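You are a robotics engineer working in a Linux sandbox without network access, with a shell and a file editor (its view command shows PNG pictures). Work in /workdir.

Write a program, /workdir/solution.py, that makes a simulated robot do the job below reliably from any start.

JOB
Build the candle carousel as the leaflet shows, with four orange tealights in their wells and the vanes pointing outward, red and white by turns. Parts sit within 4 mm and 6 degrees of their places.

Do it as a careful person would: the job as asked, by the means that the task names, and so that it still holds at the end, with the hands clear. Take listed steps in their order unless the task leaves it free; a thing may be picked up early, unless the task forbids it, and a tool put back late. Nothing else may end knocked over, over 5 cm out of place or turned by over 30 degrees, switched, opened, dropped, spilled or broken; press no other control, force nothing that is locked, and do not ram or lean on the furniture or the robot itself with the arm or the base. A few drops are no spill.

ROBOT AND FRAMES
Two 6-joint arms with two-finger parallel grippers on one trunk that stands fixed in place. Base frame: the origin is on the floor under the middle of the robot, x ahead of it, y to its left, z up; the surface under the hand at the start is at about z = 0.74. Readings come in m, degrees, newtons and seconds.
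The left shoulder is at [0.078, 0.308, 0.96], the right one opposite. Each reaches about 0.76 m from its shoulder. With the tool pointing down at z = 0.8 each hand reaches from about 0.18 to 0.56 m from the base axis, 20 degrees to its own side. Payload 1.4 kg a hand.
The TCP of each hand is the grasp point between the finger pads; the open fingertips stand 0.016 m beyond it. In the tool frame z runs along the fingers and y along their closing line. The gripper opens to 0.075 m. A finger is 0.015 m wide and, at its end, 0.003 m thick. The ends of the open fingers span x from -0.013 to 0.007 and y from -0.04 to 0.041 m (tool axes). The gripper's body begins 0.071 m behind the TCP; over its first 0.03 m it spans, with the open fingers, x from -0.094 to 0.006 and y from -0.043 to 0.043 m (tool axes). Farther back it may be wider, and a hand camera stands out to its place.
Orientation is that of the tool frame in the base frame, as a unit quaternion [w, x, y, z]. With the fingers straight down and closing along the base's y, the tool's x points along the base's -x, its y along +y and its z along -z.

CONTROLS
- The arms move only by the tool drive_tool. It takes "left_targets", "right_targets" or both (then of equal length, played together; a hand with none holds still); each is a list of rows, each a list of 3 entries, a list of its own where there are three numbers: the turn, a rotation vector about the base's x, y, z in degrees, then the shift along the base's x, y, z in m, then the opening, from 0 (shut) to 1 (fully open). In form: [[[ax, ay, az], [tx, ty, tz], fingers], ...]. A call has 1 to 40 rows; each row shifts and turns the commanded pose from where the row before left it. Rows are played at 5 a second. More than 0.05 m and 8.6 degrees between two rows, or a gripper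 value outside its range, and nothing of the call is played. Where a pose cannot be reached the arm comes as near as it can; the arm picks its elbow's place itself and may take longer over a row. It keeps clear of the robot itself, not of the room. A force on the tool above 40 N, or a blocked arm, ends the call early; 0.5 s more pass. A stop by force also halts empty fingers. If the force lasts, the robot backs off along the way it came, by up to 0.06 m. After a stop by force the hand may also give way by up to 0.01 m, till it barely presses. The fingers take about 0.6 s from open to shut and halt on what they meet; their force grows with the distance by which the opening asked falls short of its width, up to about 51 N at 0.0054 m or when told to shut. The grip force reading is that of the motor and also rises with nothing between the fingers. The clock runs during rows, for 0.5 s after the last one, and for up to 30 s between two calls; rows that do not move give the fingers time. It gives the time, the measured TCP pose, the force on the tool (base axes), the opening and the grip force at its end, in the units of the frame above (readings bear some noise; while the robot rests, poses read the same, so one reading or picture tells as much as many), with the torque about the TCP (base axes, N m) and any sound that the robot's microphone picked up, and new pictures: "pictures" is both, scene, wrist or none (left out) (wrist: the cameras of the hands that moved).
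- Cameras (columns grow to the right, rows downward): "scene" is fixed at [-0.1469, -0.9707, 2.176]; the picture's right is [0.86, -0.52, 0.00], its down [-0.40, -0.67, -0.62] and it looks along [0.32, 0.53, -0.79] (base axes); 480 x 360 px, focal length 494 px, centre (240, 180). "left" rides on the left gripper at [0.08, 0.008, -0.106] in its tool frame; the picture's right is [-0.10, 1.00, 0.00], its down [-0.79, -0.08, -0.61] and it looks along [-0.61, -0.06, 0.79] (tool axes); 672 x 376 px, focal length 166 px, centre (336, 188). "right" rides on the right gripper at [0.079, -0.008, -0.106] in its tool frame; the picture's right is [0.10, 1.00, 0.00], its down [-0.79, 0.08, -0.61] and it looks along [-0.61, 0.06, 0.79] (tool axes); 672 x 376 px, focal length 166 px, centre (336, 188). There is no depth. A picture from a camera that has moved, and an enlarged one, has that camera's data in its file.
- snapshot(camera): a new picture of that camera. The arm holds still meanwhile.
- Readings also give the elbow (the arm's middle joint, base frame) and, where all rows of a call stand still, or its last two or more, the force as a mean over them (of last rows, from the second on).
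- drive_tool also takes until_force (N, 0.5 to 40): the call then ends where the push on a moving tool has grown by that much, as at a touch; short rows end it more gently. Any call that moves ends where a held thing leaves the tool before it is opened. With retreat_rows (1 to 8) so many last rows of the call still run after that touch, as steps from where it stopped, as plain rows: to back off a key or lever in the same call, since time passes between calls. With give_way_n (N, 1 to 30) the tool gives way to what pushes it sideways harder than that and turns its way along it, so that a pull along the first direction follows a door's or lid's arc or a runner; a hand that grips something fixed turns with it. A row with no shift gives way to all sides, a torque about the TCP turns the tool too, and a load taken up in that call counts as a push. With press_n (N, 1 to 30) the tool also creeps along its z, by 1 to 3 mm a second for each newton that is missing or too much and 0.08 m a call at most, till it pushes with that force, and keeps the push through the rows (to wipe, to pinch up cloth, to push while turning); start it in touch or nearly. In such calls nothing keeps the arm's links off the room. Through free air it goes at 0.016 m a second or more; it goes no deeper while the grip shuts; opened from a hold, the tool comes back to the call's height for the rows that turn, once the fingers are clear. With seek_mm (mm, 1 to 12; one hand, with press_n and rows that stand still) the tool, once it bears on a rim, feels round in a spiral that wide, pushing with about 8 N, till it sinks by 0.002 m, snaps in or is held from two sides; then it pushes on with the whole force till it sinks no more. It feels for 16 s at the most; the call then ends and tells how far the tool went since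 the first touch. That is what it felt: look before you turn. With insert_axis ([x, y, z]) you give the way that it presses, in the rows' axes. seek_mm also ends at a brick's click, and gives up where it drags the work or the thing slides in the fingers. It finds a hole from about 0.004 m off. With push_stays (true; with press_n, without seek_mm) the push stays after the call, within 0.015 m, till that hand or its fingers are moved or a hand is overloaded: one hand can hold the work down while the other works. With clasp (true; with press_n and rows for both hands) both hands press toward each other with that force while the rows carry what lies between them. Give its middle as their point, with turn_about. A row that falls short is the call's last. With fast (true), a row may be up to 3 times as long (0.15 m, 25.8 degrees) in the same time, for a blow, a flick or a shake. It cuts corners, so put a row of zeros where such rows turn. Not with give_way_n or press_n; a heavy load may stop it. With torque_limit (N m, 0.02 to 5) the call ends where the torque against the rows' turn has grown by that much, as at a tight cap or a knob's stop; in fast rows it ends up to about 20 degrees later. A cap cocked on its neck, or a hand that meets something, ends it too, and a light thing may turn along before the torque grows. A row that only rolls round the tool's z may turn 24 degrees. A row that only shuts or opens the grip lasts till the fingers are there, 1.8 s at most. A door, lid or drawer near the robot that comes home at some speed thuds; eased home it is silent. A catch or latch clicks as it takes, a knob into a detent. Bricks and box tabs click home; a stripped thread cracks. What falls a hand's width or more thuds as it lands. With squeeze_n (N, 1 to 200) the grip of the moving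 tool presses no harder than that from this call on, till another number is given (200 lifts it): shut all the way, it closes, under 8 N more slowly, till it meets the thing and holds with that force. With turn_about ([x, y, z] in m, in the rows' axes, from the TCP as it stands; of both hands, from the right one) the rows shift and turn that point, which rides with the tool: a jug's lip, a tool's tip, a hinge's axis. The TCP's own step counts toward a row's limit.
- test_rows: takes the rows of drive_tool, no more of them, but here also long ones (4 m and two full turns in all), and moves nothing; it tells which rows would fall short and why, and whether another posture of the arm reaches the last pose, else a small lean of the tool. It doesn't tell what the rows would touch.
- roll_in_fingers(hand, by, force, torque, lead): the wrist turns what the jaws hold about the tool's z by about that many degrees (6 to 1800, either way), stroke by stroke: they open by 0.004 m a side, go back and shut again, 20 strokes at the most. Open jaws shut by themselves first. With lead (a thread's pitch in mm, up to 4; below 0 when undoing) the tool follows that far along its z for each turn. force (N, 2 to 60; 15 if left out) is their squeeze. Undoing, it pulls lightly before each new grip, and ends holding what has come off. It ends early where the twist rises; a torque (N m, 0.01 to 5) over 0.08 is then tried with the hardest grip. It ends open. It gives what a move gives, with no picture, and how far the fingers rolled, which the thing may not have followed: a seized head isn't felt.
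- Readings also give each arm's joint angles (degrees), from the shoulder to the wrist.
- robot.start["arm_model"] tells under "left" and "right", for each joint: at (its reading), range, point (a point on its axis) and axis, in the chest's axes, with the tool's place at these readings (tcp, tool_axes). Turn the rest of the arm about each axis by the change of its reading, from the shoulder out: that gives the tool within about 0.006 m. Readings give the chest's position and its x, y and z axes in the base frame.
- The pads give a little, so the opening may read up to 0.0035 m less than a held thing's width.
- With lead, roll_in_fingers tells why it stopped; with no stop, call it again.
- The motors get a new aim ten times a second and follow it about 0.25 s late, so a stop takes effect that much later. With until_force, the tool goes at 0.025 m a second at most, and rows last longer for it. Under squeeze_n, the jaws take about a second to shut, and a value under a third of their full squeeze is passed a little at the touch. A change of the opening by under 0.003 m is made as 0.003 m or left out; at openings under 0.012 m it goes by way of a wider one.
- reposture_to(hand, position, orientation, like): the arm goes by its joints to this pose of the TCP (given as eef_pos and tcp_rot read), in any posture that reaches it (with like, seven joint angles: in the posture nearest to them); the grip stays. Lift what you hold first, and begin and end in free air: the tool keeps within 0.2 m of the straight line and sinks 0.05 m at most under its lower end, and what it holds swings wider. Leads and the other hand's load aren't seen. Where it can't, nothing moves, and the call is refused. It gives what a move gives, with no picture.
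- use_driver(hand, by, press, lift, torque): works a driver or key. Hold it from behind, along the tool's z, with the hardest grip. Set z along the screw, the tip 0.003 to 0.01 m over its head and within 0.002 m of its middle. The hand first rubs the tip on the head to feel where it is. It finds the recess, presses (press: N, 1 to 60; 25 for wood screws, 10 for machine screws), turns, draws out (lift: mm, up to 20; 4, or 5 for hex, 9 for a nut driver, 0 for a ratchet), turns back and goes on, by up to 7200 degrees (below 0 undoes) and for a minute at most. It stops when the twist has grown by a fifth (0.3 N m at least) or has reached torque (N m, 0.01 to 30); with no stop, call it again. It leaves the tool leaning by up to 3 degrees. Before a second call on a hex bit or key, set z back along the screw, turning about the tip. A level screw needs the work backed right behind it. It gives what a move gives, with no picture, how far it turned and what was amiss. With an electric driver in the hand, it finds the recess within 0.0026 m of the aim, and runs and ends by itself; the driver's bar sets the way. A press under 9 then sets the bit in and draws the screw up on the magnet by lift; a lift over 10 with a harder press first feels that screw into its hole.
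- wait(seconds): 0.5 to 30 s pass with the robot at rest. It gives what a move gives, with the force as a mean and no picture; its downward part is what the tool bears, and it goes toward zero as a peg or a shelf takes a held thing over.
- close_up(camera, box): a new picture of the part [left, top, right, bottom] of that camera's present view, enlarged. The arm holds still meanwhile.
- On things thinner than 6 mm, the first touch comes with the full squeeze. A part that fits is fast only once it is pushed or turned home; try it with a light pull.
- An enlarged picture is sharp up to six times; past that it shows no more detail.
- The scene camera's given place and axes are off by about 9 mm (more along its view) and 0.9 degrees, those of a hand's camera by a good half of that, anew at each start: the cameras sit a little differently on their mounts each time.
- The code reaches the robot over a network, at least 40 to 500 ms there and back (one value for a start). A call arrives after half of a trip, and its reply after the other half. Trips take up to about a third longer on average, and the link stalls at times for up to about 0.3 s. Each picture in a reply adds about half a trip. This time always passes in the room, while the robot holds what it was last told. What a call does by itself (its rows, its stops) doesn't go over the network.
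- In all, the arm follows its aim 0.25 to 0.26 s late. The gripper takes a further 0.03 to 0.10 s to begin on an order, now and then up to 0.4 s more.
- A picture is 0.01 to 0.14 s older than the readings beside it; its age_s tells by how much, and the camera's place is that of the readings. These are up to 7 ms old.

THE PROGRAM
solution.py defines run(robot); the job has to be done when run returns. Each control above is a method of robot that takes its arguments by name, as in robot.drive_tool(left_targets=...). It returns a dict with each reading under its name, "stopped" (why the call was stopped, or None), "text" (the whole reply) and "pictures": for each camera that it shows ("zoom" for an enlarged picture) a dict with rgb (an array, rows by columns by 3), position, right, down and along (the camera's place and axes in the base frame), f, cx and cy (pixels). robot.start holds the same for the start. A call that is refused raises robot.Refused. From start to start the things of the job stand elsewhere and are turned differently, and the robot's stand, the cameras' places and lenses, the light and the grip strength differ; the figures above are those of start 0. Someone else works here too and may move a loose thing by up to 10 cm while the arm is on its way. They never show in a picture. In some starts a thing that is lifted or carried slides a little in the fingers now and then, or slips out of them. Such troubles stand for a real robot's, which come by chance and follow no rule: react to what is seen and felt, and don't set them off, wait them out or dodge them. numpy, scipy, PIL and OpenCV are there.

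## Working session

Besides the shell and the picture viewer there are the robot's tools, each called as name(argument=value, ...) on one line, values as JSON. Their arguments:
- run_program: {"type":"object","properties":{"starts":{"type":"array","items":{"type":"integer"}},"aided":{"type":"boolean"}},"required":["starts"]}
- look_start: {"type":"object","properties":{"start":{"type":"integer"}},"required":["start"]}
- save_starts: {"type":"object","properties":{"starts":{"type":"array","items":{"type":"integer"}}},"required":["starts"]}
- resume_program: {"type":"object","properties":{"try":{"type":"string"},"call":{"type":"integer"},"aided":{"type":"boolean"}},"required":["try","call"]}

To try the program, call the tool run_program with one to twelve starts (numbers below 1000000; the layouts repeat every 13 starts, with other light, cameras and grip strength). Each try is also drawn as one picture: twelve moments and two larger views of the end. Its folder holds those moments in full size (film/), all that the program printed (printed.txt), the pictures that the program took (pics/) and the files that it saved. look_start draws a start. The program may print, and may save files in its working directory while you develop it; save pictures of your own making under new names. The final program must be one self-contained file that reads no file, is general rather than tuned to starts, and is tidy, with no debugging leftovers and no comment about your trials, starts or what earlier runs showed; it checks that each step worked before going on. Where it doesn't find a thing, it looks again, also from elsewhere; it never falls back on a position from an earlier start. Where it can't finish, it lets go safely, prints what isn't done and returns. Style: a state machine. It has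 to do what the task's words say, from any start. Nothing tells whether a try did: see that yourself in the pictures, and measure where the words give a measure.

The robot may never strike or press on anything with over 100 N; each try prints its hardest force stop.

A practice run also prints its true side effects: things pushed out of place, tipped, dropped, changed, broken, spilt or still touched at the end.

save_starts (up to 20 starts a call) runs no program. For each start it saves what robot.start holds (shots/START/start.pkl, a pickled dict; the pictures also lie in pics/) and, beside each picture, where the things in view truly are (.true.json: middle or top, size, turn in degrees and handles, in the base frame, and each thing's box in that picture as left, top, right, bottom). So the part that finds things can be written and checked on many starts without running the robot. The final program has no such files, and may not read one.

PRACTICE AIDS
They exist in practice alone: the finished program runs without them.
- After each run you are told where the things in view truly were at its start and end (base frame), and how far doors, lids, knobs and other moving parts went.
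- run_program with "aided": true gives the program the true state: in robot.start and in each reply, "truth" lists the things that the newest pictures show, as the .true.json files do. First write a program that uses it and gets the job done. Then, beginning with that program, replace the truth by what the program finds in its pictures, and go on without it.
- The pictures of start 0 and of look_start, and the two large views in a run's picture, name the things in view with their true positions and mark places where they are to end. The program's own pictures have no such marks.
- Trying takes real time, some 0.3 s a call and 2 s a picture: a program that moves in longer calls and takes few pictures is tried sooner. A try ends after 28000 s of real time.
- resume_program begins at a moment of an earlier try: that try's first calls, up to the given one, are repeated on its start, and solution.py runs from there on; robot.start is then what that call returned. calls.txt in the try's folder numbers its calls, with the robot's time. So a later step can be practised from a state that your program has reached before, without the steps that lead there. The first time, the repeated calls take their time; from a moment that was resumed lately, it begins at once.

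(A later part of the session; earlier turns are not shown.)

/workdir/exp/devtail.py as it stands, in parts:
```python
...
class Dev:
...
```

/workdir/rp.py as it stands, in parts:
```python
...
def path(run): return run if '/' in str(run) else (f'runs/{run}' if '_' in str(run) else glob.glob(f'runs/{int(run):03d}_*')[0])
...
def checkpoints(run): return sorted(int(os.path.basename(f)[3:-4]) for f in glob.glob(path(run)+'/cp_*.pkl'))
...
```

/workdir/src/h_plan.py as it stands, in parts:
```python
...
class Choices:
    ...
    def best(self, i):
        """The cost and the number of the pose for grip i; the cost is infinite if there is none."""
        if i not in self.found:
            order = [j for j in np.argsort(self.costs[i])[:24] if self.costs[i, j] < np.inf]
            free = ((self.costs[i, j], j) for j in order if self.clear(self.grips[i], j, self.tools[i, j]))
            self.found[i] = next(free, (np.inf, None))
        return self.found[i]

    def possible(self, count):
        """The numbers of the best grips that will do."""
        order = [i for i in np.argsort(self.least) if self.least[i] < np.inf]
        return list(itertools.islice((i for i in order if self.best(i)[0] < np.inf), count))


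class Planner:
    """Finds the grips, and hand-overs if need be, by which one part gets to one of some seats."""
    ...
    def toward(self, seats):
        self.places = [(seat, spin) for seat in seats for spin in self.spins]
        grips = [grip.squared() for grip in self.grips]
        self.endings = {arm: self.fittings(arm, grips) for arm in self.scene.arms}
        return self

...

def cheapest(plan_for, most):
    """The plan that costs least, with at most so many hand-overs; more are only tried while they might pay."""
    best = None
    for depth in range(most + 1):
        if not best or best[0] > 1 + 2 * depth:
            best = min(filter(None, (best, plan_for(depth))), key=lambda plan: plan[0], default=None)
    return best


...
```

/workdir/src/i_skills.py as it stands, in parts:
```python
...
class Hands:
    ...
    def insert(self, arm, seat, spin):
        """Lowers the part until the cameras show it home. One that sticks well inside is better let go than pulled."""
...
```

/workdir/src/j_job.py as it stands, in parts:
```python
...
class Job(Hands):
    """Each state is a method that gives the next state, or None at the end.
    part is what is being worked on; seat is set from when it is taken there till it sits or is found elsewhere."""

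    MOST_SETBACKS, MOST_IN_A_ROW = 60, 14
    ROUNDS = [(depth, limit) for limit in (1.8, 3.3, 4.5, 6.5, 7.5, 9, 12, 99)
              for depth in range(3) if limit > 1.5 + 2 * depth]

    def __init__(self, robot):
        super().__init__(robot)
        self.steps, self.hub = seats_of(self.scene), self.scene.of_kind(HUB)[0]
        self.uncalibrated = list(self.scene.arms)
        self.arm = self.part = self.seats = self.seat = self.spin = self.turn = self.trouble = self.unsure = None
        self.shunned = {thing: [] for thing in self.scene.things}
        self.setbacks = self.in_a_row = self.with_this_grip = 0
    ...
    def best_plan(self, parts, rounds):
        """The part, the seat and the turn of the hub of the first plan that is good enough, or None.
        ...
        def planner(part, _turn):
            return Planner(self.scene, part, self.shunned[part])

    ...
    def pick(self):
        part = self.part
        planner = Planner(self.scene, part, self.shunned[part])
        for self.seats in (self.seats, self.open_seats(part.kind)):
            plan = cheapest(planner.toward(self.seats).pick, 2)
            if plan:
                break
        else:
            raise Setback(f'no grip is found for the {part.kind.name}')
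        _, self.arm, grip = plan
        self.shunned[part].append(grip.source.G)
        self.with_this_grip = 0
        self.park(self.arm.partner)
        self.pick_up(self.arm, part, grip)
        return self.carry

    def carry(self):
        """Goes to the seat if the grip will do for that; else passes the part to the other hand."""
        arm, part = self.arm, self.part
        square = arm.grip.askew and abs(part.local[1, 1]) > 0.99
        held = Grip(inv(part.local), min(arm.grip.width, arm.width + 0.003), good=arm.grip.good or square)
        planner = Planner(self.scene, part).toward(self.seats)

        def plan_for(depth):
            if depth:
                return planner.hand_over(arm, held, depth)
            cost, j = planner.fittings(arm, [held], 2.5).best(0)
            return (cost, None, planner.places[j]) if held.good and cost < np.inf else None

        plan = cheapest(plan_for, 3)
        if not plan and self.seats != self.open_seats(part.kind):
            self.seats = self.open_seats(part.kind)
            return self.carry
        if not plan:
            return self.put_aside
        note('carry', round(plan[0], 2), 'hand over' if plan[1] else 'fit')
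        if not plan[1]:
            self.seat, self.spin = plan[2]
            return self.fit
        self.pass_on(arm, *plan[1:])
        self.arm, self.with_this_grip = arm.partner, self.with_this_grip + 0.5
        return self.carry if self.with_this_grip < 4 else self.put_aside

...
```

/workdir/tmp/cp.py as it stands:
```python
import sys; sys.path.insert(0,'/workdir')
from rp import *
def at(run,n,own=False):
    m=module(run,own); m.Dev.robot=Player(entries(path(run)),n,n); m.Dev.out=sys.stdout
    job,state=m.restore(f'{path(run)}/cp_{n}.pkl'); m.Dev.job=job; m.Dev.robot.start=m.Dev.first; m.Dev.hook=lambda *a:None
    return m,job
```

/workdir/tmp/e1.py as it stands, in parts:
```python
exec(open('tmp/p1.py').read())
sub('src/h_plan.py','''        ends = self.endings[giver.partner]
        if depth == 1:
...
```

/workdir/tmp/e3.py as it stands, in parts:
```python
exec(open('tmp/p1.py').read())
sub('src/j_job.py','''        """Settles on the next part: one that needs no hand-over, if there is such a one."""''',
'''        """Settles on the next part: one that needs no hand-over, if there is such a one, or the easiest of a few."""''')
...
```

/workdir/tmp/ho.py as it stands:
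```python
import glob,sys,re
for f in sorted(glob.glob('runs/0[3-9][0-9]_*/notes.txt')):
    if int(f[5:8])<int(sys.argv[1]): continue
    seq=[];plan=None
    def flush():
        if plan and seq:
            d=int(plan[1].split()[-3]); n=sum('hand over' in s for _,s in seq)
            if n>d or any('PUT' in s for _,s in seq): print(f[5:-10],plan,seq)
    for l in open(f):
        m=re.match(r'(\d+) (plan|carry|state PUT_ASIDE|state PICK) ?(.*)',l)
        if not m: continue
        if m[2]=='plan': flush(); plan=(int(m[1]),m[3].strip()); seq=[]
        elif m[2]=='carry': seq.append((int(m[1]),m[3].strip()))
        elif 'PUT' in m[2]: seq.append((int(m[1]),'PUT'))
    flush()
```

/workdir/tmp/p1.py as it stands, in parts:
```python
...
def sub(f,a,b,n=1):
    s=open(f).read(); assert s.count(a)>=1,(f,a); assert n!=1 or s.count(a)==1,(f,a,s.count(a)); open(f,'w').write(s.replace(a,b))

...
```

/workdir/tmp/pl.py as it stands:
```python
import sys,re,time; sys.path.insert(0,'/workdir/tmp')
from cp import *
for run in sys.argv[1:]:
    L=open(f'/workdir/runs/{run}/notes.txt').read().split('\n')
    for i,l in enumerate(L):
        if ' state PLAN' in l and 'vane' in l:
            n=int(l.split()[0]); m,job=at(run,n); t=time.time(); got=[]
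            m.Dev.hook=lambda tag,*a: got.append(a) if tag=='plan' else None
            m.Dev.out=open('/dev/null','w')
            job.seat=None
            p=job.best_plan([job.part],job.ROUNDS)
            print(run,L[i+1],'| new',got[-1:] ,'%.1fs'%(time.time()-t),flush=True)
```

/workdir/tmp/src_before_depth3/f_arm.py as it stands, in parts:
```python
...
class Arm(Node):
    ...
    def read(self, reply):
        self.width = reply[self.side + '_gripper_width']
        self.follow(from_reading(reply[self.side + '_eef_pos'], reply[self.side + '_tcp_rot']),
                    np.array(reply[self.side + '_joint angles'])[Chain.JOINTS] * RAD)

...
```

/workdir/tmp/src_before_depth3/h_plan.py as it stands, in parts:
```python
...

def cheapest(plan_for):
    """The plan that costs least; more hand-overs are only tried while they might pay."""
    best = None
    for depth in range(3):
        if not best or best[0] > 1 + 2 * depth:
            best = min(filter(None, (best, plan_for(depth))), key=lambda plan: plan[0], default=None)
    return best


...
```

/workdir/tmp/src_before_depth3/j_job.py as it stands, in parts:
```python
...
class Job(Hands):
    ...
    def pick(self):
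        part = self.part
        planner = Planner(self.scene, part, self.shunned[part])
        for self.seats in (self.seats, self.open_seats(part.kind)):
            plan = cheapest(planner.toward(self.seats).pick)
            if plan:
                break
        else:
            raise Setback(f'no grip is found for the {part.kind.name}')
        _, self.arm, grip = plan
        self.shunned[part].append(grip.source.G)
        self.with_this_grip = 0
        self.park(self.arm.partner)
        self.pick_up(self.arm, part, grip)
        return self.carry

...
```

run_program(starts=[4046,4059,4072,4034,4047,4063,4005,4006,4009,4010,4013,4014], aided=true)

```text
start 4046: the program ran to its end; ended at 1622 s after 921 calls; force stops 0; side effects: none; picture: runs/040_start4046/film.png
truly, at the start (base frame, m): carousel base middle [0.541, 0.082, 0.753], turned -92.0 degrees; spindle middle [0.607, 0.465, 0.826], turned -94.0 degrees; wooden tree middle [0.51, 0.297, 0.787], turned 170.0 degrees; vane hub middle [0.391, 0.317, 0.764], turned 51.0 degrees; finial middle [0.601, 0.396, 0.786], turned -94.0 degrees; orange tealight middle [0.437, 0.522, 0.753], turned -52.0 degrees; orange tealight middle [0.366, 0.454, 0.753], turned -93.0 degrees; orange tealight middle [0.498, 0.469, 0.756], turned -12.0 degrees; orange tealight middle [0.549, 0.405, 0.756], turned 50.0 degrees; red vane middle [0.378, -0.052, 0.756], turned -22.0 degrees; white vane middle [0.506, -0.086, 0.756], turned -8.0 degrees; red vane middle [0.509, -0.194, 0.765], turned -89.0 degrees; white vane middle [0.429, -0.195, 0.765], turned -89.0 degrees; red vane middle [0.587, -0.081, 0.765], turned -89.0 degrees; white vane middle [0.589, -0.193, 0.765], turned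 -89.0 degrees; spindle board middle [0.507, 0.394, 0.755], turned -94.0 degrees
truly, at the end (base frame, m): carousel base middle [0.541, 0.082, 0.753], turned -92.0 degrees; spindle middle [0.541, 0.082, 0.821], turned -117.0 degrees; wooden tree middle [0.541, 0.082, 0.804], turned 144.0 degrees; vane hub middle [0.542, 0.083, 0.894], turned 136.0 degrees; finial middle [0.543, 0.083, 0.924], turned -134.0 degrees; orange tealight middle [0.592, 0.13, 0.767], turned -124.0 degrees; orange tealight middle [0.588, 0.03, 0.767], turned 130.0 degrees; orange tealight middle [0.488, 0.034, 0.767], turned -69.0 degrees; orange tealight middle [0.492, 0.134, 0.767], turned 11.0 degrees; red vane middle [0.557, 0.142, 0.909], turned 76.0 degrees; white vane middle [0.601, 0.1, 0.909], turned 16.0 degrees; red vane middle [0.587, 0.041, 0.91], turned -44.0 degrees; white vane middle [0.498, 0.125, 0.91], turned 136.0 degrees; red vane middle [0.483, 0.065, 0.911], turned -164.0 degrees; white vane middle [0.528, 0.023, 0.911], turned -104.0 degrees; spindle board middle [0.507, 0.394, 0.755], turned -94.0 degrees
The carousel is built.

start 4059: the program ran to its end; ended at 1780 s after 987 calls; force stops 0; side effects: none; picture: runs/040_start4059/film.png
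truly, at the start (base frame, m): carousel base middle [0.541, 0.082, 0.753], turned -92.0 degrees; spindle middle [0.606, 0.465, 0.826], turned -94.0 degrees; wooden tree middle [0.51, 0.298, 0.787], turned 170.0 degrees; vane hub middle [0.391, 0.317, 0.764], turned 51.0 degrees; finial middle [0.601, 0.396, 0.786], turned -94.0 degrees; orange tealight middle [0.436, 0.522, 0.753], turned -52.0 degrees; orange tealight middle [0.366, 0.454, 0.753], turned -93.0 degrees; orange tealight middle [0.497, 0.47, 0.756], turned -12.0 degrees; orange tealight middle [0.548, 0.405, 0.756], turned 50.0 degrees; red vane middle [0.378, -0.052, 0.756], turned -22.0 degrees; white vane middle [0.506, -0.086, 0.756], turned -8.0 degrees; red vane middle [0.509, -0.193, 0.765], turned -89.0 degrees; white vane middle [0.429, -0.195, 0.765], turned -89.0 degrees; red vane middle [0.587, -0.08, 0.765], turned -89.0 degrees; white vane middle [0.589, -0.192, 0.765], turned -89.0 degrees; spindle board middle [0.507, 0.394, 0.755], turned -94.0 degrees
truly, at the end (base frame, m): carousel base middle [0.541, 0.082, 0.753], turned -92.0 degrees; spindle middle [0.541, 0.082, 0.821], turned -118.0 degrees; wooden tree middle [0.541, 0.082, 0.804], turned 145.0 degrees; vane hub middle [0.542, 0.083, 0.894], turned 141.0 degrees; finial middle [0.543, 0.083, 0.924], turned -128.0 degrees; orange tealight middle [0.592, 0.13, 0.767], turned -129.0 degrees; orange tealight middle [0.588, 0.03, 0.767], turned 119.0 degrees; orange tealight middle [0.488, 0.034, 0.767], turned -63.0 degrees; orange tealight middle [0.492, 0.134, 0.767], turned 15.0 degrees; red vane middle [0.552, 0.143, 0.909], turned 81.0 degrees; white vane middle [0.495, 0.121, 0.911], turned 141.0 degrees; red vane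 middle [0.59, 0.044, 0.909], turned -39.0 degrees; white vane middle [0.6, 0.104, 0.909], turned 21.0 degrees; red vane middle [0.485, 0.061, 0.911], turned -159.0 degrees; white vane middle [0.533, 0.022, 0.911], turned -99.0 degrees; spindle board middle [0.507, 0.394, 0.755], turned -94.0 degrees
SETBACK 364 the left arm was stopped: stopped in row 10 (left hand): the held thing left the tool; the commanded pose is now the measured one
The carousel is built.

start 4072: the program ran to its end; ended at 1903 s after 957 calls; force stops 0; side effects: none; picture: runs/040_start4072/film.png
truly, at the start (base frame, m): carousel base middle [0.541, 0.082, 0.753], turned -92.0 degrees; spindle middle [0.606, 0.465, 0.826], turned -94.0 degrees; wooden tree middle [0.51, 0.298, 0.787], turned 170.0 degrees; vane hub middle [0.391, 0.317, 0.764], turned 51.0 degrees; finial middle [0.601, 0.396, 0.786], turned -94.0 degrees; orange tealight middle [0.436, 0.522, 0.753], turned -52.0 degrees; orange tealight middle [0.366, 0.454, 0.753], turned -93.0 degrees; orange tealight middle [0.497, 0.47, 0.756], turned -12.0 degrees; orange tealight middle [0.548, 0.405, 0.756], turned 50.0 degrees; red vane middle [0.378, -0.052, 0.756], turned -22.0 degrees; white vane middle [0.506, -0.086, 0.756], turned -8.0 degrees; red vane middle [0.509, -0.193, 0.765], turned -89.0 degrees; white vane middle [0.429, -0.195, 0.765], turned -89.0 degrees; red vane middle [0.587, -0.08, 0.765], turned -89.0 degrees; white vane middle [0.589, -0.192, 0.765], turned -89.0 degrees; spindle board middle [0.507, 0.394, 0.755], turned -94.0 degrees
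truly, at the end (base frame, m): carousel base middle [0.541, 0.082, 0.753], turned -92.0 degrees; spindle middle [0.541, 0.082, 0.821], turned -119.0 degrees; wooden tree middle [0.541, 0.082, 0.804], turned 148.0 degrees; vane hub middle [0.543, 0.082, 0.894], turned 137.0 degrees; finial middle [0.543, 0.082, 0.924], turned -129.0 degrees; orange tealight middle [0.592, 0.129, 0.767], turned -125.0 degrees; orange tealight middle [0.588, 0.03, 0.767], turned 132.0 degrees; orange tealight middle [0.488, 0.034, 0.767], turned -65.0 degrees; orange tealight middle [0.492, 0.134, 0.767], turned 11.0 degrees; red vane middle [0.557, 0.142, 0.91], turned 77.0 degrees; white vane middle [0.601, 0.1, 0.909], turned 17.0 degrees; red vane middle [0.588, 0.04, 0.909], turned -43.0 degrees; white vane middle [0.498, 0.124, 0.911], turned 137.0 degrees; red vane middle [0.484, 0.064, 0.911], turned -163.0 degrees; white vane middle [0.529, 0.022, 0.91], turned -103.0 degrees; spindle board middle [0.507, 0.394, 0.755], turned -94.0 degrees
SETBACK 157 the tealight does not go in
The carousel is built.

start 4034: the program ran to its end; ended at 1915 s after 1022 calls; force stops 0; side effects: none; picture: runs/040_start4034/film.png
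truly, at the start (base frame, m): carousel base middle [0.475, 0.121, 0.753], turned 96.0 degrees; spindle middle [0.555, 0.483, 0.826], turned -90.0 degrees; wooden tree middle [0.335, 0.206, 0.758], turned -11.0 degrees; vane hub middle [0.606, 0.328, 0.761], turned -158.0 degrees; finial middle [0.554, 0.413, 0.786], turned -90.0 degrees; orange tealight middle [0.37, 0.508, 0.756], turned 99.0 degrees; orange tealight middle [0.321, 0.426, 0.754], turned -23.0 degrees; orange tealight middle [0.487, 0.482, 0.756], turned -13.0 degrees; orange tealight middle [0.41, 0.401, 0.756], turned -120.0 degrees; red vane middle [0.365, 0.002, 0.753], turned -8.0 degrees; white vane middle [0.464, -0.087, 0.765], turned -90.0 degrees; red vane middle [0.464, -0.199, 0.765], turned -90.0 degrees; white vane middle [0.38, -0.237, 0.752], turned -85.0 degrees; red vane middle [0.612, -0.084, 0.749], turned -109.0 degrees; white vane middle [0.544, -0.199, 0.765], turned -90.0 degrees; spindle board middle [0.46, 0.405, 0.755], turned -90.0 degrees
truly, at the end (base frame, m): carousel base middle [0.475, 0.121, 0.753], turned 96.0 degrees; spindle middle [0.475, 0.122, 0.821], turned -124.0 degrees; wooden tree middle [0.475, 0.121, 0.804], turned 45.0 degrees; vane hub middle [0.475, 0.123, 0.894], turned -134.0 degrees; finial middle [0.475, 0.123, 0.924], turned -125.0 degrees; orange tealight middle [0.518, 0.177, 0.767], turned 58.0 degrees; orange tealight middle [0.529, 0.077, 0.767], turned -170.0 degrees; orange tealight middle [0.419, 0.166, 0.767], turned -62.0 degrees; orange tealight middle [0.43, 0.066, 0.767], turned -161.0 degrees; red vane middle [0.415, 0.138, 0.91], turned 166.0 degrees; white vane middle [0.432, 0.079, 0.911], turned -134.0 degrees; red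 vane middle [0.518, 0.167, 0.909], turned 46.0 degrees; white vane middle [0.534, 0.108, 0.91], turned -14.0 degrees; red vane middle [0.491, 0.064, 0.911], turned -74.0 degrees; white vane middle [0.458, 0.182, 0.909], turned 106.0 degrees; spindle board middle [0.46, 0.405, 0.755], turned -90.0 degrees
SETBACK 797 the red vane offers no grip where it lies
SETBACK 819 no grip is found for the red vane
SETBACK 839 the red vane offers no grip where it lies
SETBACK 853 the red vane offers no grip where it lies
The carousel is built.

start 4047: the program ran to its end; ended at 2247 s after 1012 calls; force stops 0; side effects: none; picture: runs/040_start4047/film.png
truly, at the start (base frame, m): carousel base middle [0.475, 0.121, 0.753], turned 96.0 degrees; spindle middle [0.555, 0.483, 0.826], turned -90.0 degrees; wooden tree middle [0.335, 0.206, 0.758], turned -11.0 degrees; vane hub middle [0.606, 0.328, 0.761], turned -158.0 degrees; finial middle [0.554, 0.413, 0.786], turned -90.0 degrees; orange tealight middle [0.37, 0.508, 0.756], turned 99.0 degrees; orange tealight middle [0.321, 0.426, 0.754], turned -23.0 degrees; orange tealight middle [0.487, 0.482, 0.756], turned -13.0 degrees; orange tealight middle [0.41, 0.401, 0.756], turned -120.0 degrees; red vane middle [0.365, 0.002, 0.753], turned -8.0 degrees; white vane middle [0.464, -0.087, 0.765], turned -90.0 degrees; red vane middle [0.464, -0.199, 0.765], turned -90.0 degrees; white vane middle [0.38, -0.237, 0.752], turned -85.0 degrees; red vane middle [0.612, -0.084, 0.749], turned -109.0 degrees; white vane middle [0.544, -0.199, 0.765], turned -90.0 degrees; spindle board middle [0.46, 0.405, 0.755], turned -90.0 degrees
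truly, at the end (base frame, m): carousel base middle [0.475, 0.121, 0.753], turned 96.0 degrees; spindle middle [0.475, 0.122, 0.821], turned -122.0 degrees; wooden tree middle [0.475, 0.121, 0.804], turned 27.0 degrees; vane hub middle [0.475, 0.123, 0.894], turned -107.0 degrees; finial middle [0.474, 0.123, 0.924], turned -123.0 degrees; orange tealight middle [0.518, 0.176, 0.767], turned 53.0 degrees; orange tealight middle [0.53, 0.078, 0.767], turned -173.0 degrees; orange tealight middle [0.419, 0.166, 0.767], turned -45.0 degrees; orange tealight middle [0.43, 0.067, 0.767], turned -171.0 degrees; red vane middle [0.414, 0.109, 0.908], turned -166.0 degrees; white vane middle [0.456, 0.064, 0.91], turned -106.0 degrees; red vane middle [0.491, 0.182, 0.91], turned 73.0 degrees; white vane middle [0.534, 0.137, 0.912], turned 13.0 degrees; red vane middle [0.516, 0.079, 0.912], turned -47.0 degrees; white vane middle [0.432, 0.168, 0.908], turned 133.0 degrees; spindle board middle [0.46, 0.405, 0.755], turned -90.0 degrees
SETBACK 808 the red vane offers no grip where it lies
SETBACK 825 the red vane offers no grip where it lies
The carousel is built.

start 4063: the program ran to its end; ended at 1807 s after 938 calls; force stops 0; side effects: none; picture: runs/040_start4063/film.png
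truly, at the start (base frame, m): carousel base middle [0.539, 0.006, 0.753], turned -89.0 degrees; spindle middle [0.617, 0.376, 0.826], turned -94.0 degrees; wooden tree middle [0.597, 0.23, 0.787], turned -94.0 degrees; vane hub middle [0.398, 0.179, 0.76], turned 21.0 degrees; finial middle [0.611, 0.307, 0.786], turned -94.0 degrees; orange tealight middle [0.383, 0.383, 0.754], turned 97.0 degrees; orange tealight middle [0.41, 0.31, 0.756], turned -166.0 degrees; orange tealight middle [0.469, 0.375, 0.756], turned -179.0 degrees; orange tealight middle [0.562, 0.311, 0.756], turned 80.0 degrees; red vane middle [0.356, -0.194, 0.747], turned -121.0 degrees; white vane middle [0.514, -0.187, 0.765], turned -90.0 degrees; red vane middle [0.514, -0.299, 0.765], turned -90.0 degrees; white vane middle [0.434, -0.299, 0.765], turned -90.0 degrees; red vane middle [0.641, -0.141, 0.752], turned 69.0 degrees; white vane middle [0.594, -0.299, 0.765], turned -90.0 degrees; vane board middle [0.51, -0.245, 0.752], turned -90.0 degrees
truly, at the end (base frame, m): carousel base middle [0.539, 0.006, 0.753], turned -89.0 degrees; spindle middle [0.538, 0.007, 0.821], turned -152.0 degrees; wooden tree middle [0.538, 0.006, 0.804], turned -121.0 degrees; vane hub middle [0.538, 0.008, 0.894], turned 133.0 degrees; finial middle [0.537, 0.009, 0.924], turned -128.0 degrees; orange tealight middle [0.489, -0.044, 0.767], turned -47.0 degrees; orange tealight middle [0.488, 0.056, 0.767], turned 160.0 degrees; orange tealight middle [0.587, 0.057, 0.767], turned 147.0 degrees; orange tealight middle [0.589, -0.043, 0.767], turned 56.0 degrees; red vane middle [0.496, 0.054, 0.907], turned 133.0 degrees; white vane middle [0.579, -0.036, 0.913], turned -47.0 degrees; red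 vane middle [0.597, 0.022, 0.911], turned 13.0 degrees; white vane middle [0.555, 0.067, 0.908], turned 72.0 degrees; red vane middle [0.519, -0.05, 0.912], turned -107.0 degrees; white vane middle [0.477, -0.005, 0.909], turned -167.0 degrees; vane board middle [0.51, -0.245, 0.752], turned -90.0 degrees
SETBACK 192 the tealight is not where it was
SETBACK 196 the tealight is not where it was
The carousel is built.

start 4005: the program ran to its end; ended at 1563 s after 872 calls; force stops 0; side effects: none; picture: runs/040_start4005/film.png
truly, at the start (base frame, m): carousel base middle [0.466, -0.062, 0.753], turned -63.0 degrees; spindle middle [0.555, 0.294, 0.826], turned -89.0 degrees; wooden tree middle [0.344, 0.145, 0.787], turned 173.0 degrees; vane hub middle [0.463, 0.114, 0.764], turned 57.0 degrees; finial middle [0.554, 0.225, 0.786], turned -89.0 degrees; orange tealight middle [0.313, 0.308, 0.752], turned 77.0 degrees; orange tealight middle [0.421, 0.266, 0.756], turned -72.0 degrees; orange tealight middle [0.486, 0.297, 0.756], turned 112.0 degrees; orange tealight middle [0.495, 0.202, 0.756], turned 75.0 degrees; red vane middle [0.312, -0.291, 0.751], turned 170.0 degrees; white vane middle [0.458, -0.282, 0.765], turned -89.0 degrees; red vane middle [0.46, -0.394, 0.765], turned -89.0 degrees; white vane middle [0.365, -0.436, 0.752], turned -117.0 degrees; red vane middle [0.542, -0.293, 0.756], turned 32.0 degrees; white vane middle [0.548, -0.402, 0.756], turned -37.0 degrees; vane board middle [0.455, -0.34, 0.752], turned -89.0 degrees
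truly, at the end (base frame, m): carousel base middle [0.466, -0.062, 0.753], turned -63.0 degrees; spindle middle [0.467, -0.061, 0.821], turned -125.0 degrees; wooden tree middle [0.467, -0.061, 0.804], turned 116.0 degrees; vane hub middle [0.468, -0.061, 0.894], turned 55.0 degrees; finial middle [0.468, -0.061, 0.924], turned -134.0 degrees; orange tealight middle [0.488, 0.006, 0.767], turned -44.0 degrees; orange tealight middle [0.533, -0.083, 0.767], turned -112.0 degrees; orange tealight middle [0.445, -0.129, 0.767], turned 58.0 degrees; orange tealight middle [0.399, -0.039, 0.767], turned 37.0 degrees; red vane middle [0.433, -0.111, 0.911], turned -125.0 degrees; white vane middle [0.494, -0.116, 0.91], turned -65.0 degrees; red vane middle [0.529, -0.066, 0.909], turned -5.0 degrees; white vane middle [0.407, -0.055, 0.911], turned 175.0 degrees; red vane middle [0.442, -0.005, 0.91], turned 115.0 degrees; white vane middle [0.503, -0.01, 0.909], turned 55.0 degrees; vane board middle [0.454, -0.34, 0.752], turned -89.0 degrees
The carousel is built.

start 4006: the program ran to its end; ended at 1772 s after 888 calls; force stops 0; side effects: none; picture: runs/040_start4006/film.png
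truly, at the start (base frame, m): carousel base middle [0.464, 0.003, 0.753], turned 104.0 degrees; spindle middle [0.554, 0.387, 0.826], turned -89.0 degrees; wooden tree middle [0.38, 0.208, 0.787], turned -10.0 degrees; vane hub middle [0.606, 0.223, 0.761], turned -103.0 degrees; finial middle [0.554, 0.317, 0.786], turned -89.0 degrees; orange tealight middle [0.341, 0.359, 0.756], turned 18.0 degrees; orange tealight middle [0.335, 0.285, 0.756], turned -49.0 degrees; orange tealight middle [0.478, 0.383, 0.756], turned 145.0 degrees; orange tealight middle [0.426, 0.322, 0.756], turned -86.0 degrees; red vane middle [0.34, -0.179, 0.755], turned 135.0 degrees; white vane middle [0.446, -0.18, 0.765], turned -89.0 degrees; red vane middle [0.454, -0.328, 0.753], turned -114.0 degrees; white vane middle [0.356, -0.27, 0.76], turned -14.0 degrees; red vane middle [0.602, -0.169, 0.747], turned -98.0 degrees; white vane middle [0.528, -0.291, 0.765], turned -89.0 degrees; vane board middle [0.443, -0.238, 0.752], turned -89.0 degrees
truly, at the end (base frame, m): carousel base middle [0.464, 0.003, 0.753], turned 104.0 degrees; spindle middle [0.464, 0.003, 0.821], turned -123.0 degrees; wooden tree middle [0.464, 0.003, 0.804], turned -38.0 degrees; vane hub middle [0.464, 0.003, 0.894], turned 57.0 degrees; finial middle [0.463, 0.003, 0.924], turned -131.0 degrees; orange tealight middle [0.426, -0.056, 0.767], turned -43.0 degrees; orange tealight middle [0.524, -0.034, 0.767], turned -132.0 degrees; orange tealight middle [0.403, 0.04, 0.767], turned 99.0 degrees; orange tealight middle [0.5, 0.064, 0.767], turned -120.0 degrees; red vane middle [0.497, 0.054, 0.91], turned 57.0 degrees; white vane middle [0.524, 0.0, 0.912], turned -3.0 degrees; red vane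 middle [0.491, -0.052, 0.911], turned -63.0 degrees; white vane middle [0.436, 0.058, 0.909], turned 117.0 degrees; red vane middle [0.402, 0.006, 0.908], turned 177.0 degrees; white vane middle [0.43, -0.048, 0.91], turned -123.0 degrees; vane board middle [0.443, -0.238, 0.752], turned -89.0 degrees
SETBACK 154 the tealight is not where it was
The carousel is built.

start 4009: the program ran to its end; ended at 1772 s after 951 calls; force stops 0; side effects: none; picture: runs/040_start4009/film.png
truly, at the start (base frame, m): carousel base middle [0.479, 0.011, 0.753], turned -95.0 degrees; spindle middle [0.57, 0.41, 0.826], turned -81.0 degrees; vane hub middle [0.497, 0.203, 0.763], turned 48.0 degrees; finial middle [0.579, 0.341, 0.786], turned -81.0 degrees; orange tealight middle [0.381, 0.403, 0.756], turned -117.0 degrees; orange tealight middle [0.346, 0.31, 0.753], turned -29.0 degrees; orange tealight middle [0.453, 0.377, 0.756], turned -45.0 degrees; orange tealight middle [0.471, 0.305, 0.756], turned 94.0 degrees; red vane middle [0.32, -0.152, 0.756], turned 174.0 degrees; white vane middle [0.464, -0.187, 0.765], turned -90.0 degrees; red vane middle [0.464, -0.299, 0.765], turned -90.0 degrees; white vane middle [0.323, -0.312, 0.752], turned -147.0 degrees; red vane middle [0.544, -0.187, 0.765], turned -90.0 degrees; white vane middle [0.544, -0.299, 0.765], turned -90.0 degrees; vane board middle [0.46, -0.245, 0.752], turned -90.0 degrees; spindle board middle [0.487, 0.319, 0.755], turned -81.0 degrees
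truly, at the end (base frame, m): carousel base middle [0.479, 0.011, 0.753], turned -95.0 degrees; spindle middle [0.48, 0.011, 0.821], turned -107.0 degrees; wooden tree middle [0.48, 0.011, 0.804], turned 99.0 degrees; vane hub middle [0.481, 0.011, 0.894], turned -161.0 degrees; finial middle [0.481, 0.011, 0.924], turned -111.0 degrees; orange tealight middle [0.533, 0.057, 0.767], turned -167.0 degrees; orange tealight middle [0.525, -0.043, 0.767], turned 9.0 degrees; orange tealight middle [0.425, -0.035, 0.767], turned -102.0 degrees; orange tealight middle [0.433, 0.064, 0.767], turned 61.0 degrees; red vane middle [0.469, -0.049, 0.91], turned -101.0 degrees; white vane middle [0.492, 0.071, 0.91], turned 79.0 degrees; red vane middle [0.434, 0.051, 0.911], turned 139.0 degrees; white vane middle [0.528, -0.029, 0.909], turned -41.0 degrees; red vane middle [0.539, 0.032, 0.909], turned 19.0 degrees; white vane middle [0.423, -0.01, 0.911], turned -161.0 degrees; spindle board middle [0.487, 0.319, 0.755], turned -81.0 degrees
The carousel is built.

start 4010: the program ran to its end; ended at 1370 s after 812 calls; force stops 0; side effects: none; picture: runs/040_start4010/film.png
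truly, at the start (base frame, m): carousel base middle [0.369, 0.014, 0.753], turned 104.0 degrees; spindle middle [0.509, 0.385, 0.826], turned -92.0 degrees; wooden tree middle [0.468, 0.224, 0.787], turned 156.0 degrees; vane hub middle [0.308, 0.225, 0.764], turned -26.0 degrees; finial middle [0.505, 0.316, 0.786], turned -92.0 degrees; orange tealight middle [0.401, 0.427, 0.755], turned -55.0 degrees; orange tealight middle [0.358, 0.342, 0.756], turned 86.0 degrees; orange tealight middle [0.468, 0.415, 0.756], turned 8.0 degrees; orange tealight middle [0.444, 0.342, 0.756], turned 122.0 degrees; red vane middle [0.322, -0.123, 0.753], turned -158.0 degrees; white vane middle [0.414, -0.187, 0.765], turned -90.0 degrees; red vane middle [0.414, -0.299, 0.765], turned -90.0 degrees; white vane middle [0.288, -0.313, 0.752], turned -164.0 degrees; red vane middle [0.539, -0.176, 0.757], turned 121.0 degrees; white vane middle [0.494, -0.299, 0.765], turned -90.0 degrees; vane board middle [0.41, -0.245, 0.752], turned -90.0 degrees
truly, at the end (base frame, m): carousel base middle [0.369, 0.014, 0.753], turned 104.0 degrees; spindle middle [0.369, 0.013, 0.821], turned -139.0 degrees; wooden tree middle [0.369, 0.014, 0.804], turned 120.0 degrees; vane hub middle [0.369, 0.013, 0.894], turned 127.0 degrees; finial middle [0.369, 0.013, 0.924], turned -135.0 degrees; orange tealight middle [0.331, -0.047, 0.767], turned 177.0 degrees; orange tealight middle [0.429, -0.023, 0.767], turned 37.0 degrees; orange tealight middle [0.308, 0.05, 0.767], turned -14.0 degrees; orange tealight middle [0.405, 0.074, 0.767], turned 83.0 degrees; red vane middle [0.43, 0.02, 0.91], turned 7.0 degrees; white vane middle [0.394, 0.069, 0.91], turned 67.0 degrees; red vane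 middle [0.345, -0.043, 0.91], turned -113.0 degrees; white vane middle [0.406, -0.036, 0.91], turned -53.0 degrees; red vane middle [0.332, 0.062, 0.91], turned 127.0 degrees; white vane middle [0.308, 0.005, 0.91], turned -173.0 degrees; spindle board middle [0.411, 0.311, 0.755], turned -92.0 degrees
SETBACK 613 no grip is found for the red vane
The carousel is built.

start 4013: the program ran to its end; ended at 1687 s after 897 calls; force stops 0; side effects: none; picture: runs/040_start4013/film.png
truly, at the start (base frame, m): carousel base middle [0.394, -0.038, 0.753], turned 89.0 degrees; spindle middle [0.568, 0.34, 0.826], turned -101.0 degrees; wooden tree middle [0.562, 0.136, 0.778], turned 48.0 degrees; vane hub middle [0.469, 0.142, 0.76], turned -3.0 degrees; finial middle [0.553, 0.272, 0.786], turned -101.0 degrees; orange tealight middle [0.4, 0.374, 0.756], turned -1.0 degrees; orange tealight middle [0.341, 0.294, 0.756], turned -107.0 degrees; orange tealight middle [0.475, 0.378, 0.756], turned 77.0 degrees; orange tealight middle [0.461, 0.29, 0.756], turned 119.0 degrees; red vane middle [0.355, -0.183, 0.753], turned 134.0 degrees; white vane middle [0.468, -0.222, 0.765], turned -95.0 degrees; red vane middle [0.457, -0.333, 0.765], turned -95.0 degrees; white vane middle [0.313, -0.325, 0.752], turned 108.0 degrees; red vane middle [0.571, -0.164, 0.752], turned 118.0 degrees; white vane middle [0.537, -0.341, 0.765], turned -95.0 degrees; spindle board middle [0.46, 0.282, 0.755], turned -101.0 degrees
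truly, at the end (base frame, m): carousel base middle [0.394, -0.038, 0.753], turned 89.0 degrees; spindle middle [0.394, -0.037, 0.821], turned -155.0 degrees; wooden tree middle [0.394, -0.037, 0.804], turned -4.0 degrees; vane hub middle [0.394, -0.036, 0.894], turned -22.0 degrees; finial middle [0.393, -0.035, 0.924], turned -153.0 degrees; orange tealight middle [0.443, -0.088, 0.767], turned -63.0 degrees; orange tealight middle [0.345, 0.014, 0.767], turned -147.0 degrees; orange tealight middle [0.444, 0.012, 0.767], turned 20.0 degrees; orange tealight middle [0.343, -0.086, 0.767], turned 51.0 degrees; red vane middle [0.385, 0.025, 0.908], turned 98.0 degrees; white vane middle [0.402, -0.097, 0.912], turned -82.0 degrees; red vane middle [0.451, -0.058, 0.911], turned -22.0 degrees; white vane middle [0.337, -0.013, 0.909], turned 158.0 degrees; red vane middle [0.345, -0.074, 0.911], turned -142.0 degrees; white vane middle [0.442, 0.002, 0.909], turned 38.0 degrees; spindle board middle [0.46, 0.282, 0.755], turned -101.0 degrees
SETBACK 68 the left arm was stopped: stopped in row 13 (left hand): the held thing left the tool; the commanded pose is now the measured one
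SETBACK 333 the left arm was stopped: stopped in row 8 (left hand): the held thing left the tool; the commanded pose is now the measured one
The carousel is built.

start 4014: the program ran to its end; ended at 1636 s after 926 calls; force stops 0; side effects: none; picture: runs/040_start4014/film.png
truly, at the start (base frame, m): carousel base middle [0.433, 0.073, 0.753], turned 34.0 degrees; spindle middle [0.537, 0.411, 0.826], turned -88.0 degrees; wooden tree middle [0.232, 0.202, 0.758], turned 55.0 degrees; vane hub middle [0.399, 0.255, 0.764], turned 15.0 degrees; finial middle [0.538, 0.342, 0.786], turned -88.0 degrees; orange tealight middle [0.299, 0.37, 0.753], turned -5.0 degrees; orange tealight middle [0.364, 0.349, 0.756], turned 139.0 degrees; orange tealight middle [0.431, 0.42, 0.756], turned 114.0 degrees; orange tealight middle [0.475, 0.349, 0.756], turned -163.0 degrees; red vane middle [0.254, -0.128, 0.746], turned -148.0 degrees; white vane middle [0.411, -0.168, 0.765], turned -92.0 degrees; red vane middle [0.407, -0.28, 0.765], turned -92.0 degrees; white vane middle [0.295, -0.33, 0.75], turned -15.0 degrees; red vane middle [0.545, -0.119, 0.747], turned 102.0 degrees; white vane middle [0.487, -0.283, 0.765], turned -92.0 degrees; spindle board middle [0.445, 0.331, 0.755], turned -88.0 degrees
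truly, at the end (base frame, m): carousel base middle [0.433, 0.073, 0.753], turned 34.0 degrees; spindle middle [0.433, 0.074, 0.821], turned -126.0 degrees; wooden tree middle [0.433, 0.074, 0.804], turned 66.0 degrees; vane hub middle [0.434, 0.074, 0.894], turned 7.0 degrees; finial middle [0.434, 0.075, 0.924], turned -128.0 degrees; orange tealight middle [0.419, 0.005, 0.767], turned 155.0 degrees; orange tealight middle [0.501, 0.06, 0.767], turned 108.0 degrees; orange tealight middle [0.445, 0.143, 0.767], turned 72.0 degrees; orange tealight middle [0.363, 0.087, 0.767], turned 155.0 degrees; red vane middle [0.471, 0.025, 0.91], turned -54.0 degrees; white vane middle [0.41, 0.018, 0.911], turned -113.0 degrees; red vane middle [0.373, 0.068, 0.911], turned -173.0 degrees; white vane middle [0.495, 0.081, 0.909], turned 7.0 degrees; red vane middle [0.459, 0.131, 0.909], turned 67.0 degrees; white vane middle [0.398, 0.124, 0.91], turned 127.0 degrees; vane board middle [0.405, -0.225, 0.752], turned -92.0 degrees
The carousel is built.
```

```bash
cd /workdir && ls runs | tail -3 && cat tmp/chk.py && ./py tmp/chk.py 40 && ./py tmp/ho.py 40 | tail -20
```

```text
040_start4059
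040_start4063
040_start4072
import glob,re,sys,collections
tot=collections.Counter()
for f in sorted(glob.glob('runs/0*/notes.txt')):
    run=f.split('/')[1]
    if run<sys.argv[1]: continue
    cur=None
    for line in open(f):
        p=line.split()
        if len(p)>2 and p[1]=='state':
            if cur:
                n=int(p[0])-cur[0]; tot[(cur[1].split()[-1],n>2)]+=1
                if n>2 and 'vane' in cur[1]: print(run,cur[0],cur[1],n,cur[2])
            cur=[int(p[0]),' '.join(p[3:5]) if p[3] in('red','white') else p[3],[]] if p[2]=='CHECK' else None
        elif cur and len(p)>2 and p[1] in('seated','rotor','setback'):
            cur[2].append(re.sub(r'\s+',' ',line.split('] [')[0].split(p[1])[1].replace('white vane','').replace('red vane','')).strip()[:22] if p[1]!='rotor' else 'R'+p[2])
print(sorted(tot.items()))
[]
040_start4009 (601, 'red vane 1 4.16 60') [(639, '5.85 hand over'), (655, '2.75 hand over'), (668, '0.0 fit')]
040_start4013 (681, 'red vane 2 6.06 0') [(692, '6.26 hand over'), (705, '6.29 hand over'), (720, '3.96 hand over'), (738, '0.41 fit')]
040_start4014 (665, 'white vane 2 5.51 30') [(684, '8.48 hand over'), (698, '5.75 hand over'), (712, '2.97 hand over'), (726, '0.06 fit')]
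040_start4014 (763, 'red vane 2 5.4 30') [(786, '7.34 hand over'), (802, '4.98 hand over'), (816, '2.61 hand over'), (829, '0.17 fit')]
```

```bash
cd /workdir && for r in 040_start4034 040_start4047; do echo == $r; grep -E " (plan|grasp|setback|carry|fork|push) |^   red vane" runs/$r/notes.txt | sed -E 's/ +/ /g; s/err\(tool\).* G / G /' | tail -32| cut -c1-170; done
```

```text
== 040_start4034
700 fork left 150 110
714 fork left 58 58
734 grasp right white vane  G [14.59 0. 18.46] [-0.26 0. -0.97]
739 carry 4.68 hand over
747 grasp left white vane  G [ 70.17 -12.62 -1.04] [-0.64 0.66 0.38]
752 carry 2.21 hand over
760 grasp right white vane  G [19.84 0. 15.13] [-0.71 0. -0.71]
765 carry 0.31 fit
 red vane [608.47 -81.88 748.47] z[ 0.69 -0.28 0.67] yaw -106 true[610. -84. 749.] d[-1.53 2.12 -0.53] yaw -106.0 tilt 48
797 setback the red vane offers no grip where it lies
 red vane [608.74 -81.63 748.61] z[ 0.69 -0.27 0.67] yaw -106 true[610. -84. 749.] d[-1.26 2.37 -0.39] yaw -106.0 tilt 48
805 plan red vane 2 15.05 -150
805 fork left -150 -150
819 setback no grip is found for the red vane
 red vane [609.27 -84.18 748.62] z[ 0.69 -0.28 0.66] yaw -106 true[610. -84. 749.] d[-0.73 -0.18 -0.38] yaw -106.0 tilt 48
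830 push right [ 0.57 -0.13 0.77] [ 0.67 -0.06 -0.74] [ 0.06 0.02 -0. ] [-10.14 18. 0. -0. -0. 34.86]
839 setback the red vane offers no grip where it lies
 red vane [609.55 -81.93 748.48] z[ 0.69 -0.27 0.67] yaw -106 true[611. -84. 749.] d[-1.45 2.07 -0.52] yaw -106.0 tilt 48
845 push right [ 0.57 -0.11 0.77] [ 0.42 0.21 -0.88] [ 0.06 -0.02 -0. ] [-16.45 -16.28 0. 0. -0. 48.43]
853 setback the red vane offers no grip where it lies
 red vane [612.02 -82.46 747.91] z[ 0.66 -0.22 0.72] yaw -100 true[613. -84. 748.] d[-0.98 1.54 -0.09] yaw -101.0 tilt 44
862 plan red vane 2 10.93 60
862 fork left 60 60
890 grasp left red vane  G [ 5.58 -8.94 8.65] [ 0.64 0.74 -0.2 ]
893 carry 5.25 hand over
903 grasp right red vane  G [78.57 -5.34 3.17] [-0.77 0.56 0.32]
908 carry 3.22 hand over
917 grasp left red vane  G [ 9.57 0. 17.14] [ 0.5 0. -0.87]
922 carry 0.43 fit
972 plan finial 0 -0.48 0
978 grasp left finial  G [-5.84 -1.03 27.28] [ 0.49 0.09 -0.87]
983 carry 0.0 fit
== 040_start4047
633 carry 4.2 hand over
641 grasp right white vane  G [ 57.83 -12.62 -1.04] [0.64 0.66 0.38]
646 carry 2.16 hand over
654 grasp left white vane  G [ 9.57 0. 17.14] [ 0.5 0. -0.87]
659 carry 0.08 fit
688 plan white vane 2 5.22 150
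694 plan white vane 2 5.4 150
694 fork left 150 110
707 fork left 54 54
728 grasp right white vane  G [ 5.62 0. 18.72] [-0.26 0. -0.97]
733 carry 4.67 hand over
742 grasp left white vane  G [ 70.17 -12.62 -1.04] [-0.64 0.66 0.38]
747 carry 2.21 hand over
756 grasp right white vane  G [19.84 0. 15.13] [-0.71 0. -0.71]
761 carry 0.21 fit
 red vane [608.28 -80.95 748.64] z[ 0.69 -0.3 0.65] yaw -109 true[612. -84. 749.] d[-3.72 3.05 -0.36] yaw -109.0 tilt 49
808 setback the red vane offers no grip where it lies
 red vane [610.51 -82.37 748.75] z[ 0.69 -0.31 0.65] yaw -109 true[612. -84. 749.] d[-1.49 1.63 -0.25] yaw -109.0 tilt 49
816 push right [ 0.55 -0.1 0.77] [ 0.67 0.11 -0.73] [0.06 0. 0. ] [ 2.87 11.05 0. -0. -0. 31.85]
825 setback the red vane offers no grip where it lies
 red vane [615.05 -83.77 747.51] z[ 0.6 -0.24 0.77] yaw -100 true[616. -84. 748.] d[-0.95 0.23 -0.49] yaw -100.0 tilt 40
837 plan red vane 2 8.51 -90
837 fork left -90 -90
857 grasp left red vane  G [ 14.5 -12.07 9.49] [ 0. 0.97 -0.26]
860 carry 5.51 hand over
869 grasp right red vane  G [81. -0.43 6. ] [-1. 0. 0.]
874 carry 2.54 hand over
884 grasp left red vane  G [ 9.57 0. 17.14] [ 0.5 0. -0.87]
889 carry 0.07 fit
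962 plan finial 0 -0.48 0
968 grasp left finial  G [-5.58 -2.03 27.28] [ 0.47 0.17 -0.87]
973 carry 0.01 fit
```

```bash
cd /workdir && grep -E "state (PLAN|PICK|DISLODGE)" runs/040_start4034/notes.txt | awk '$1>790' | cut -c1-50; grep -E "state (PLAN|PICK|DISLODGE)" runs/040_start4047/notes.txt | awk '$1>800' | cut -c1-50; cat > tmp/d3.py <<'E'
import sys,re,time; sys.path.insert(0,'/workdir/tmp')
from cp import *
for run,n in [('040_start4034',797),('040_start4034',805),('040_start4034',830),('040_start4034',845),('040_start4047',808),('040_start4047',816)]:
    n=max(c for c in checkpoints(run) if c<=n)
    m,job=at(run,n); np=m.np; m.Dev.out=open('/dev/null','w')
    p=m.Planner(job.scene,job.part,job.shunned[job.part])
    print(run,n,{a.side:[(round(float(c.best(i)[0]),1),(p.grips[i].G[:3,3]*1e3).round().astype(int).tolist()) for i in c.possible(5)] for a,c in p.starts.items()})
    for d in (2,3):
        t=time.time(); got=[]
        m.Dev.hook=lambda tag,*a: got.append(a) if tag=='plan' else None
        job.seat=None
        job.best_plan([job.part],[(d,l) for l in (9,12,99)])
        print('   depth',d,[(float(a[2]),a[3]) for a in got],'%.1fs'%(time.time()-t),flush=True)
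E
./py tmp/d3.py
```

```text
797 state PLAN red vane clock None real 1500 cpu 1
797 state DISLODGE red vane clock None real 1504 c
805 state PLAN red vane clock None real 1526 cpu 1
819 state PICK red vane clock None real 1622 cpu 1
830 state PLAN red vane clock None real 1648 cpu 1
830 state DISLODGE red vane clock None real 1652 c
845 state PLAN red vane clock None real 1687 cpu 1
845 state DISLODGE red vane clock None real 1690 c
862 state PLAN red vane clock None real 1731 cpu 1
880 state PICK red vane clock None real 1790 cpu 1
972 state PLAN finial clock None real 1947 cpu 177
972 state PICK finial clock None real 1947 cpu 177
808 state PLAN red vane clock None real 1820 cpu 1
808 state DISLODGE red vane clock None real 1823 c
816 state PLAN red vane clock None real 1844 cpu 1
816 state DISLODGE red vane clock None real 1848 c
837 state PLAN red vane clock None real 1910 cpu 1
850 state PICK red vane clock None real 1979 cpu 1
962 state PLAN finial clock None real 2189 cpu 164
962 state PICK finial clock None real 2189 cpu 165
040_start4034 797 {'left': [], 'right': [(2.4, [19, -11, 9]), (5.0, [18, -8, 11]), (5.6, [19, -10, 12])]}
   depth 2 [(16.01, -150)] 2.4s
   depth 3 [(11.7, 90)] 10.7s
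040_start4034 805 {'left': [], 'right': [(2.4, [19, -11, 9]), (5.2, [18, -8, 11]), (5.7, [19, -10, 12])]}
   depth 2 [] 2.4s
   depth 3 [(11.97, 120)] 10.6s
040_start4034 830 {'left': [], 'right': [(2.4, [19, -11, 9]), (5.0, [18, -8, 11]), (5.6, [19, -10, 12])]}
   depth 2 [] 1.9s
   depth 3 [(13.94, 0)] 11.9s
040_start4034 845 {'left': [], 'right': [(2.4, [19, -11, 9]), (4.6, [18, -8, 11]), (5.2, [19, -10, 12])]}
   depth 2 [] 2.3s
   depth 3 [(14.52, 0)] 12.7s
040_start4047 808 {'left': [], 'right': [(2.4, [19, -11, 9])]}
   depth 2 [] 2.3s
   depth 3 [(12.57, 0)] 7.7s
040_start4047 816 {'left': [], 'right': [(1.6, [18, -9, 9]), (2.4, [19, -11, 9])]}
   depth 2 [] 2.3s
   depth 3 [(11.79, 0)] 11.4s
```

```bash
cd /workdir && cp -r src tmp/src_040 && cat > tmp/e4.py <<'E'
exec(open('tmp/p1.py').read())
sub('src/h_plan.py','''def cheapest(plan_for, most):
    """The plan that costs least, with at most so many hand-overs; more are only tried while they might pay."""
    best = None
    for depth in range(most + 1):
''','''def cheapest(plan_for):
    """The plan that costs least; more hand-overs are only tried while they might pay."""
    best = None
    for depth in range(4):
''')
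sub('src/j_job.py','cheapest(planner.toward(self.seats).pick, 2)','cheapest(planner.toward(self.seats).pick)')
sub('src/j_job.py','cheapest(plan_for, 3)','cheapest(plan_for)')
sub('src/j_job.py','''              for depth in range(3) if limit > 1.5 + 2 * depth]''','''              for depth, least in enumerate((0, 4, 6, 10)) if limit > least]''')
E
./py tmp/e4.py && ./py build.py dev && ./py - <<'E'
old=[(d,l) for l in (1.8,3.3,4.5,6.5,7.5,9,12,99) for d in range(3) if l>1.5+2*d]
new=[(d,l) for l in (1.8,3.3,4.5,6.5,7.5,9,12,99) for d,least in enumerate((0,4,6,10)) if l>least]
print([r for r in new if r not in old],[r for r in old if r not in new])
E
./py tmp/pl.py 040_start4034 040_start4047 2>&1 | cut -c1-150
```

```text
dev 2959 lines
[(3, 12), (3, 99)] []
040_start4034 420 plan red vane 0 1.69 0 | new [('red vane', 0, np.float64(1.69), 0)] 0.3s
040_start4034 468 plan red vane 1 2.9 0 | new [('red vane', 1, np.float64(3.39), 0)] 1.0s
040_start4034 529 plan white vane 2 6.49 0 | new [('white vane', 2, np.float64(5.75), -60)] 17.2s
040_start4034 608 plan white vane 2 5.37 30 | new [('white vane', 2, np.float64(5.35), 30)] 6.8s
040_start4034 700 plan white vane 2 5.54 150 | new [('white vane', 2, np.float64(5.26), 150)] 3.5s
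040_start4034 797 state DISLODGE red vane clock None real 1504 cpu 123 | new [('red vane', 3, np.float64(11.7), 90)] 11.0s
040_start4034 805 plan red vane 2 15.05 -150 | new [('red vane', 3, np.float64(11.97), 120)] 11.9s
040_start4034 830 state DISLODGE red vane clock None real 1652 cpu 142 | new [('red vane', 3, np.float64(13.94), 0)] 14.3s
040_start4034 845 state DISLODGE red vane clock None real 1690 cpu 153 | new [('red vane', 3, np.float64(14.52), 0)] 14.4s
040_start4034 862 plan red vane 2 10.93 60 | new [('red vane', 2, np.float64(10.76), 60)] 5.0s
040_start4047 425 plan red vane 0 2.37 0 | new [('red vane', 0, np.float64(2.37), 0)] 0.4s
040_start4047 472 plan white vane 2 5.03 30 | new [('white vane', 2, np.float64(5.23), 30)] 10.1s
040_start4047 557 plan red vane 1 3.07 0 | new [('red vane', 1, np.float64(2.61), 0)] 1.1s
040_start4047 622 plan white vane 2 6.28 0 | new [('white vane', 2, np.float64(6.35), 0)] 7.2s
040_start4047 694 plan white vane 2 5.4 150 | new [('white vane', 2, np.float64(5.08), 150)] 5.0s
040_start4047 808 state DISLODGE red vane clock None real 1823 cpu 130 | new [('red vane', 3, np.float64(12.57), 0)] 10.2s
040_start4047 816 state DISLODGE red vane clock None real 1848 cpu 138 | new [('red vane', 3, np.float64(11.79), 0)] 5.5s
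040_start4047 837 plan red vane 2 8.51 -90 | new [('red vane', 2, np.float64(8.65), -90)] 5.7s
```

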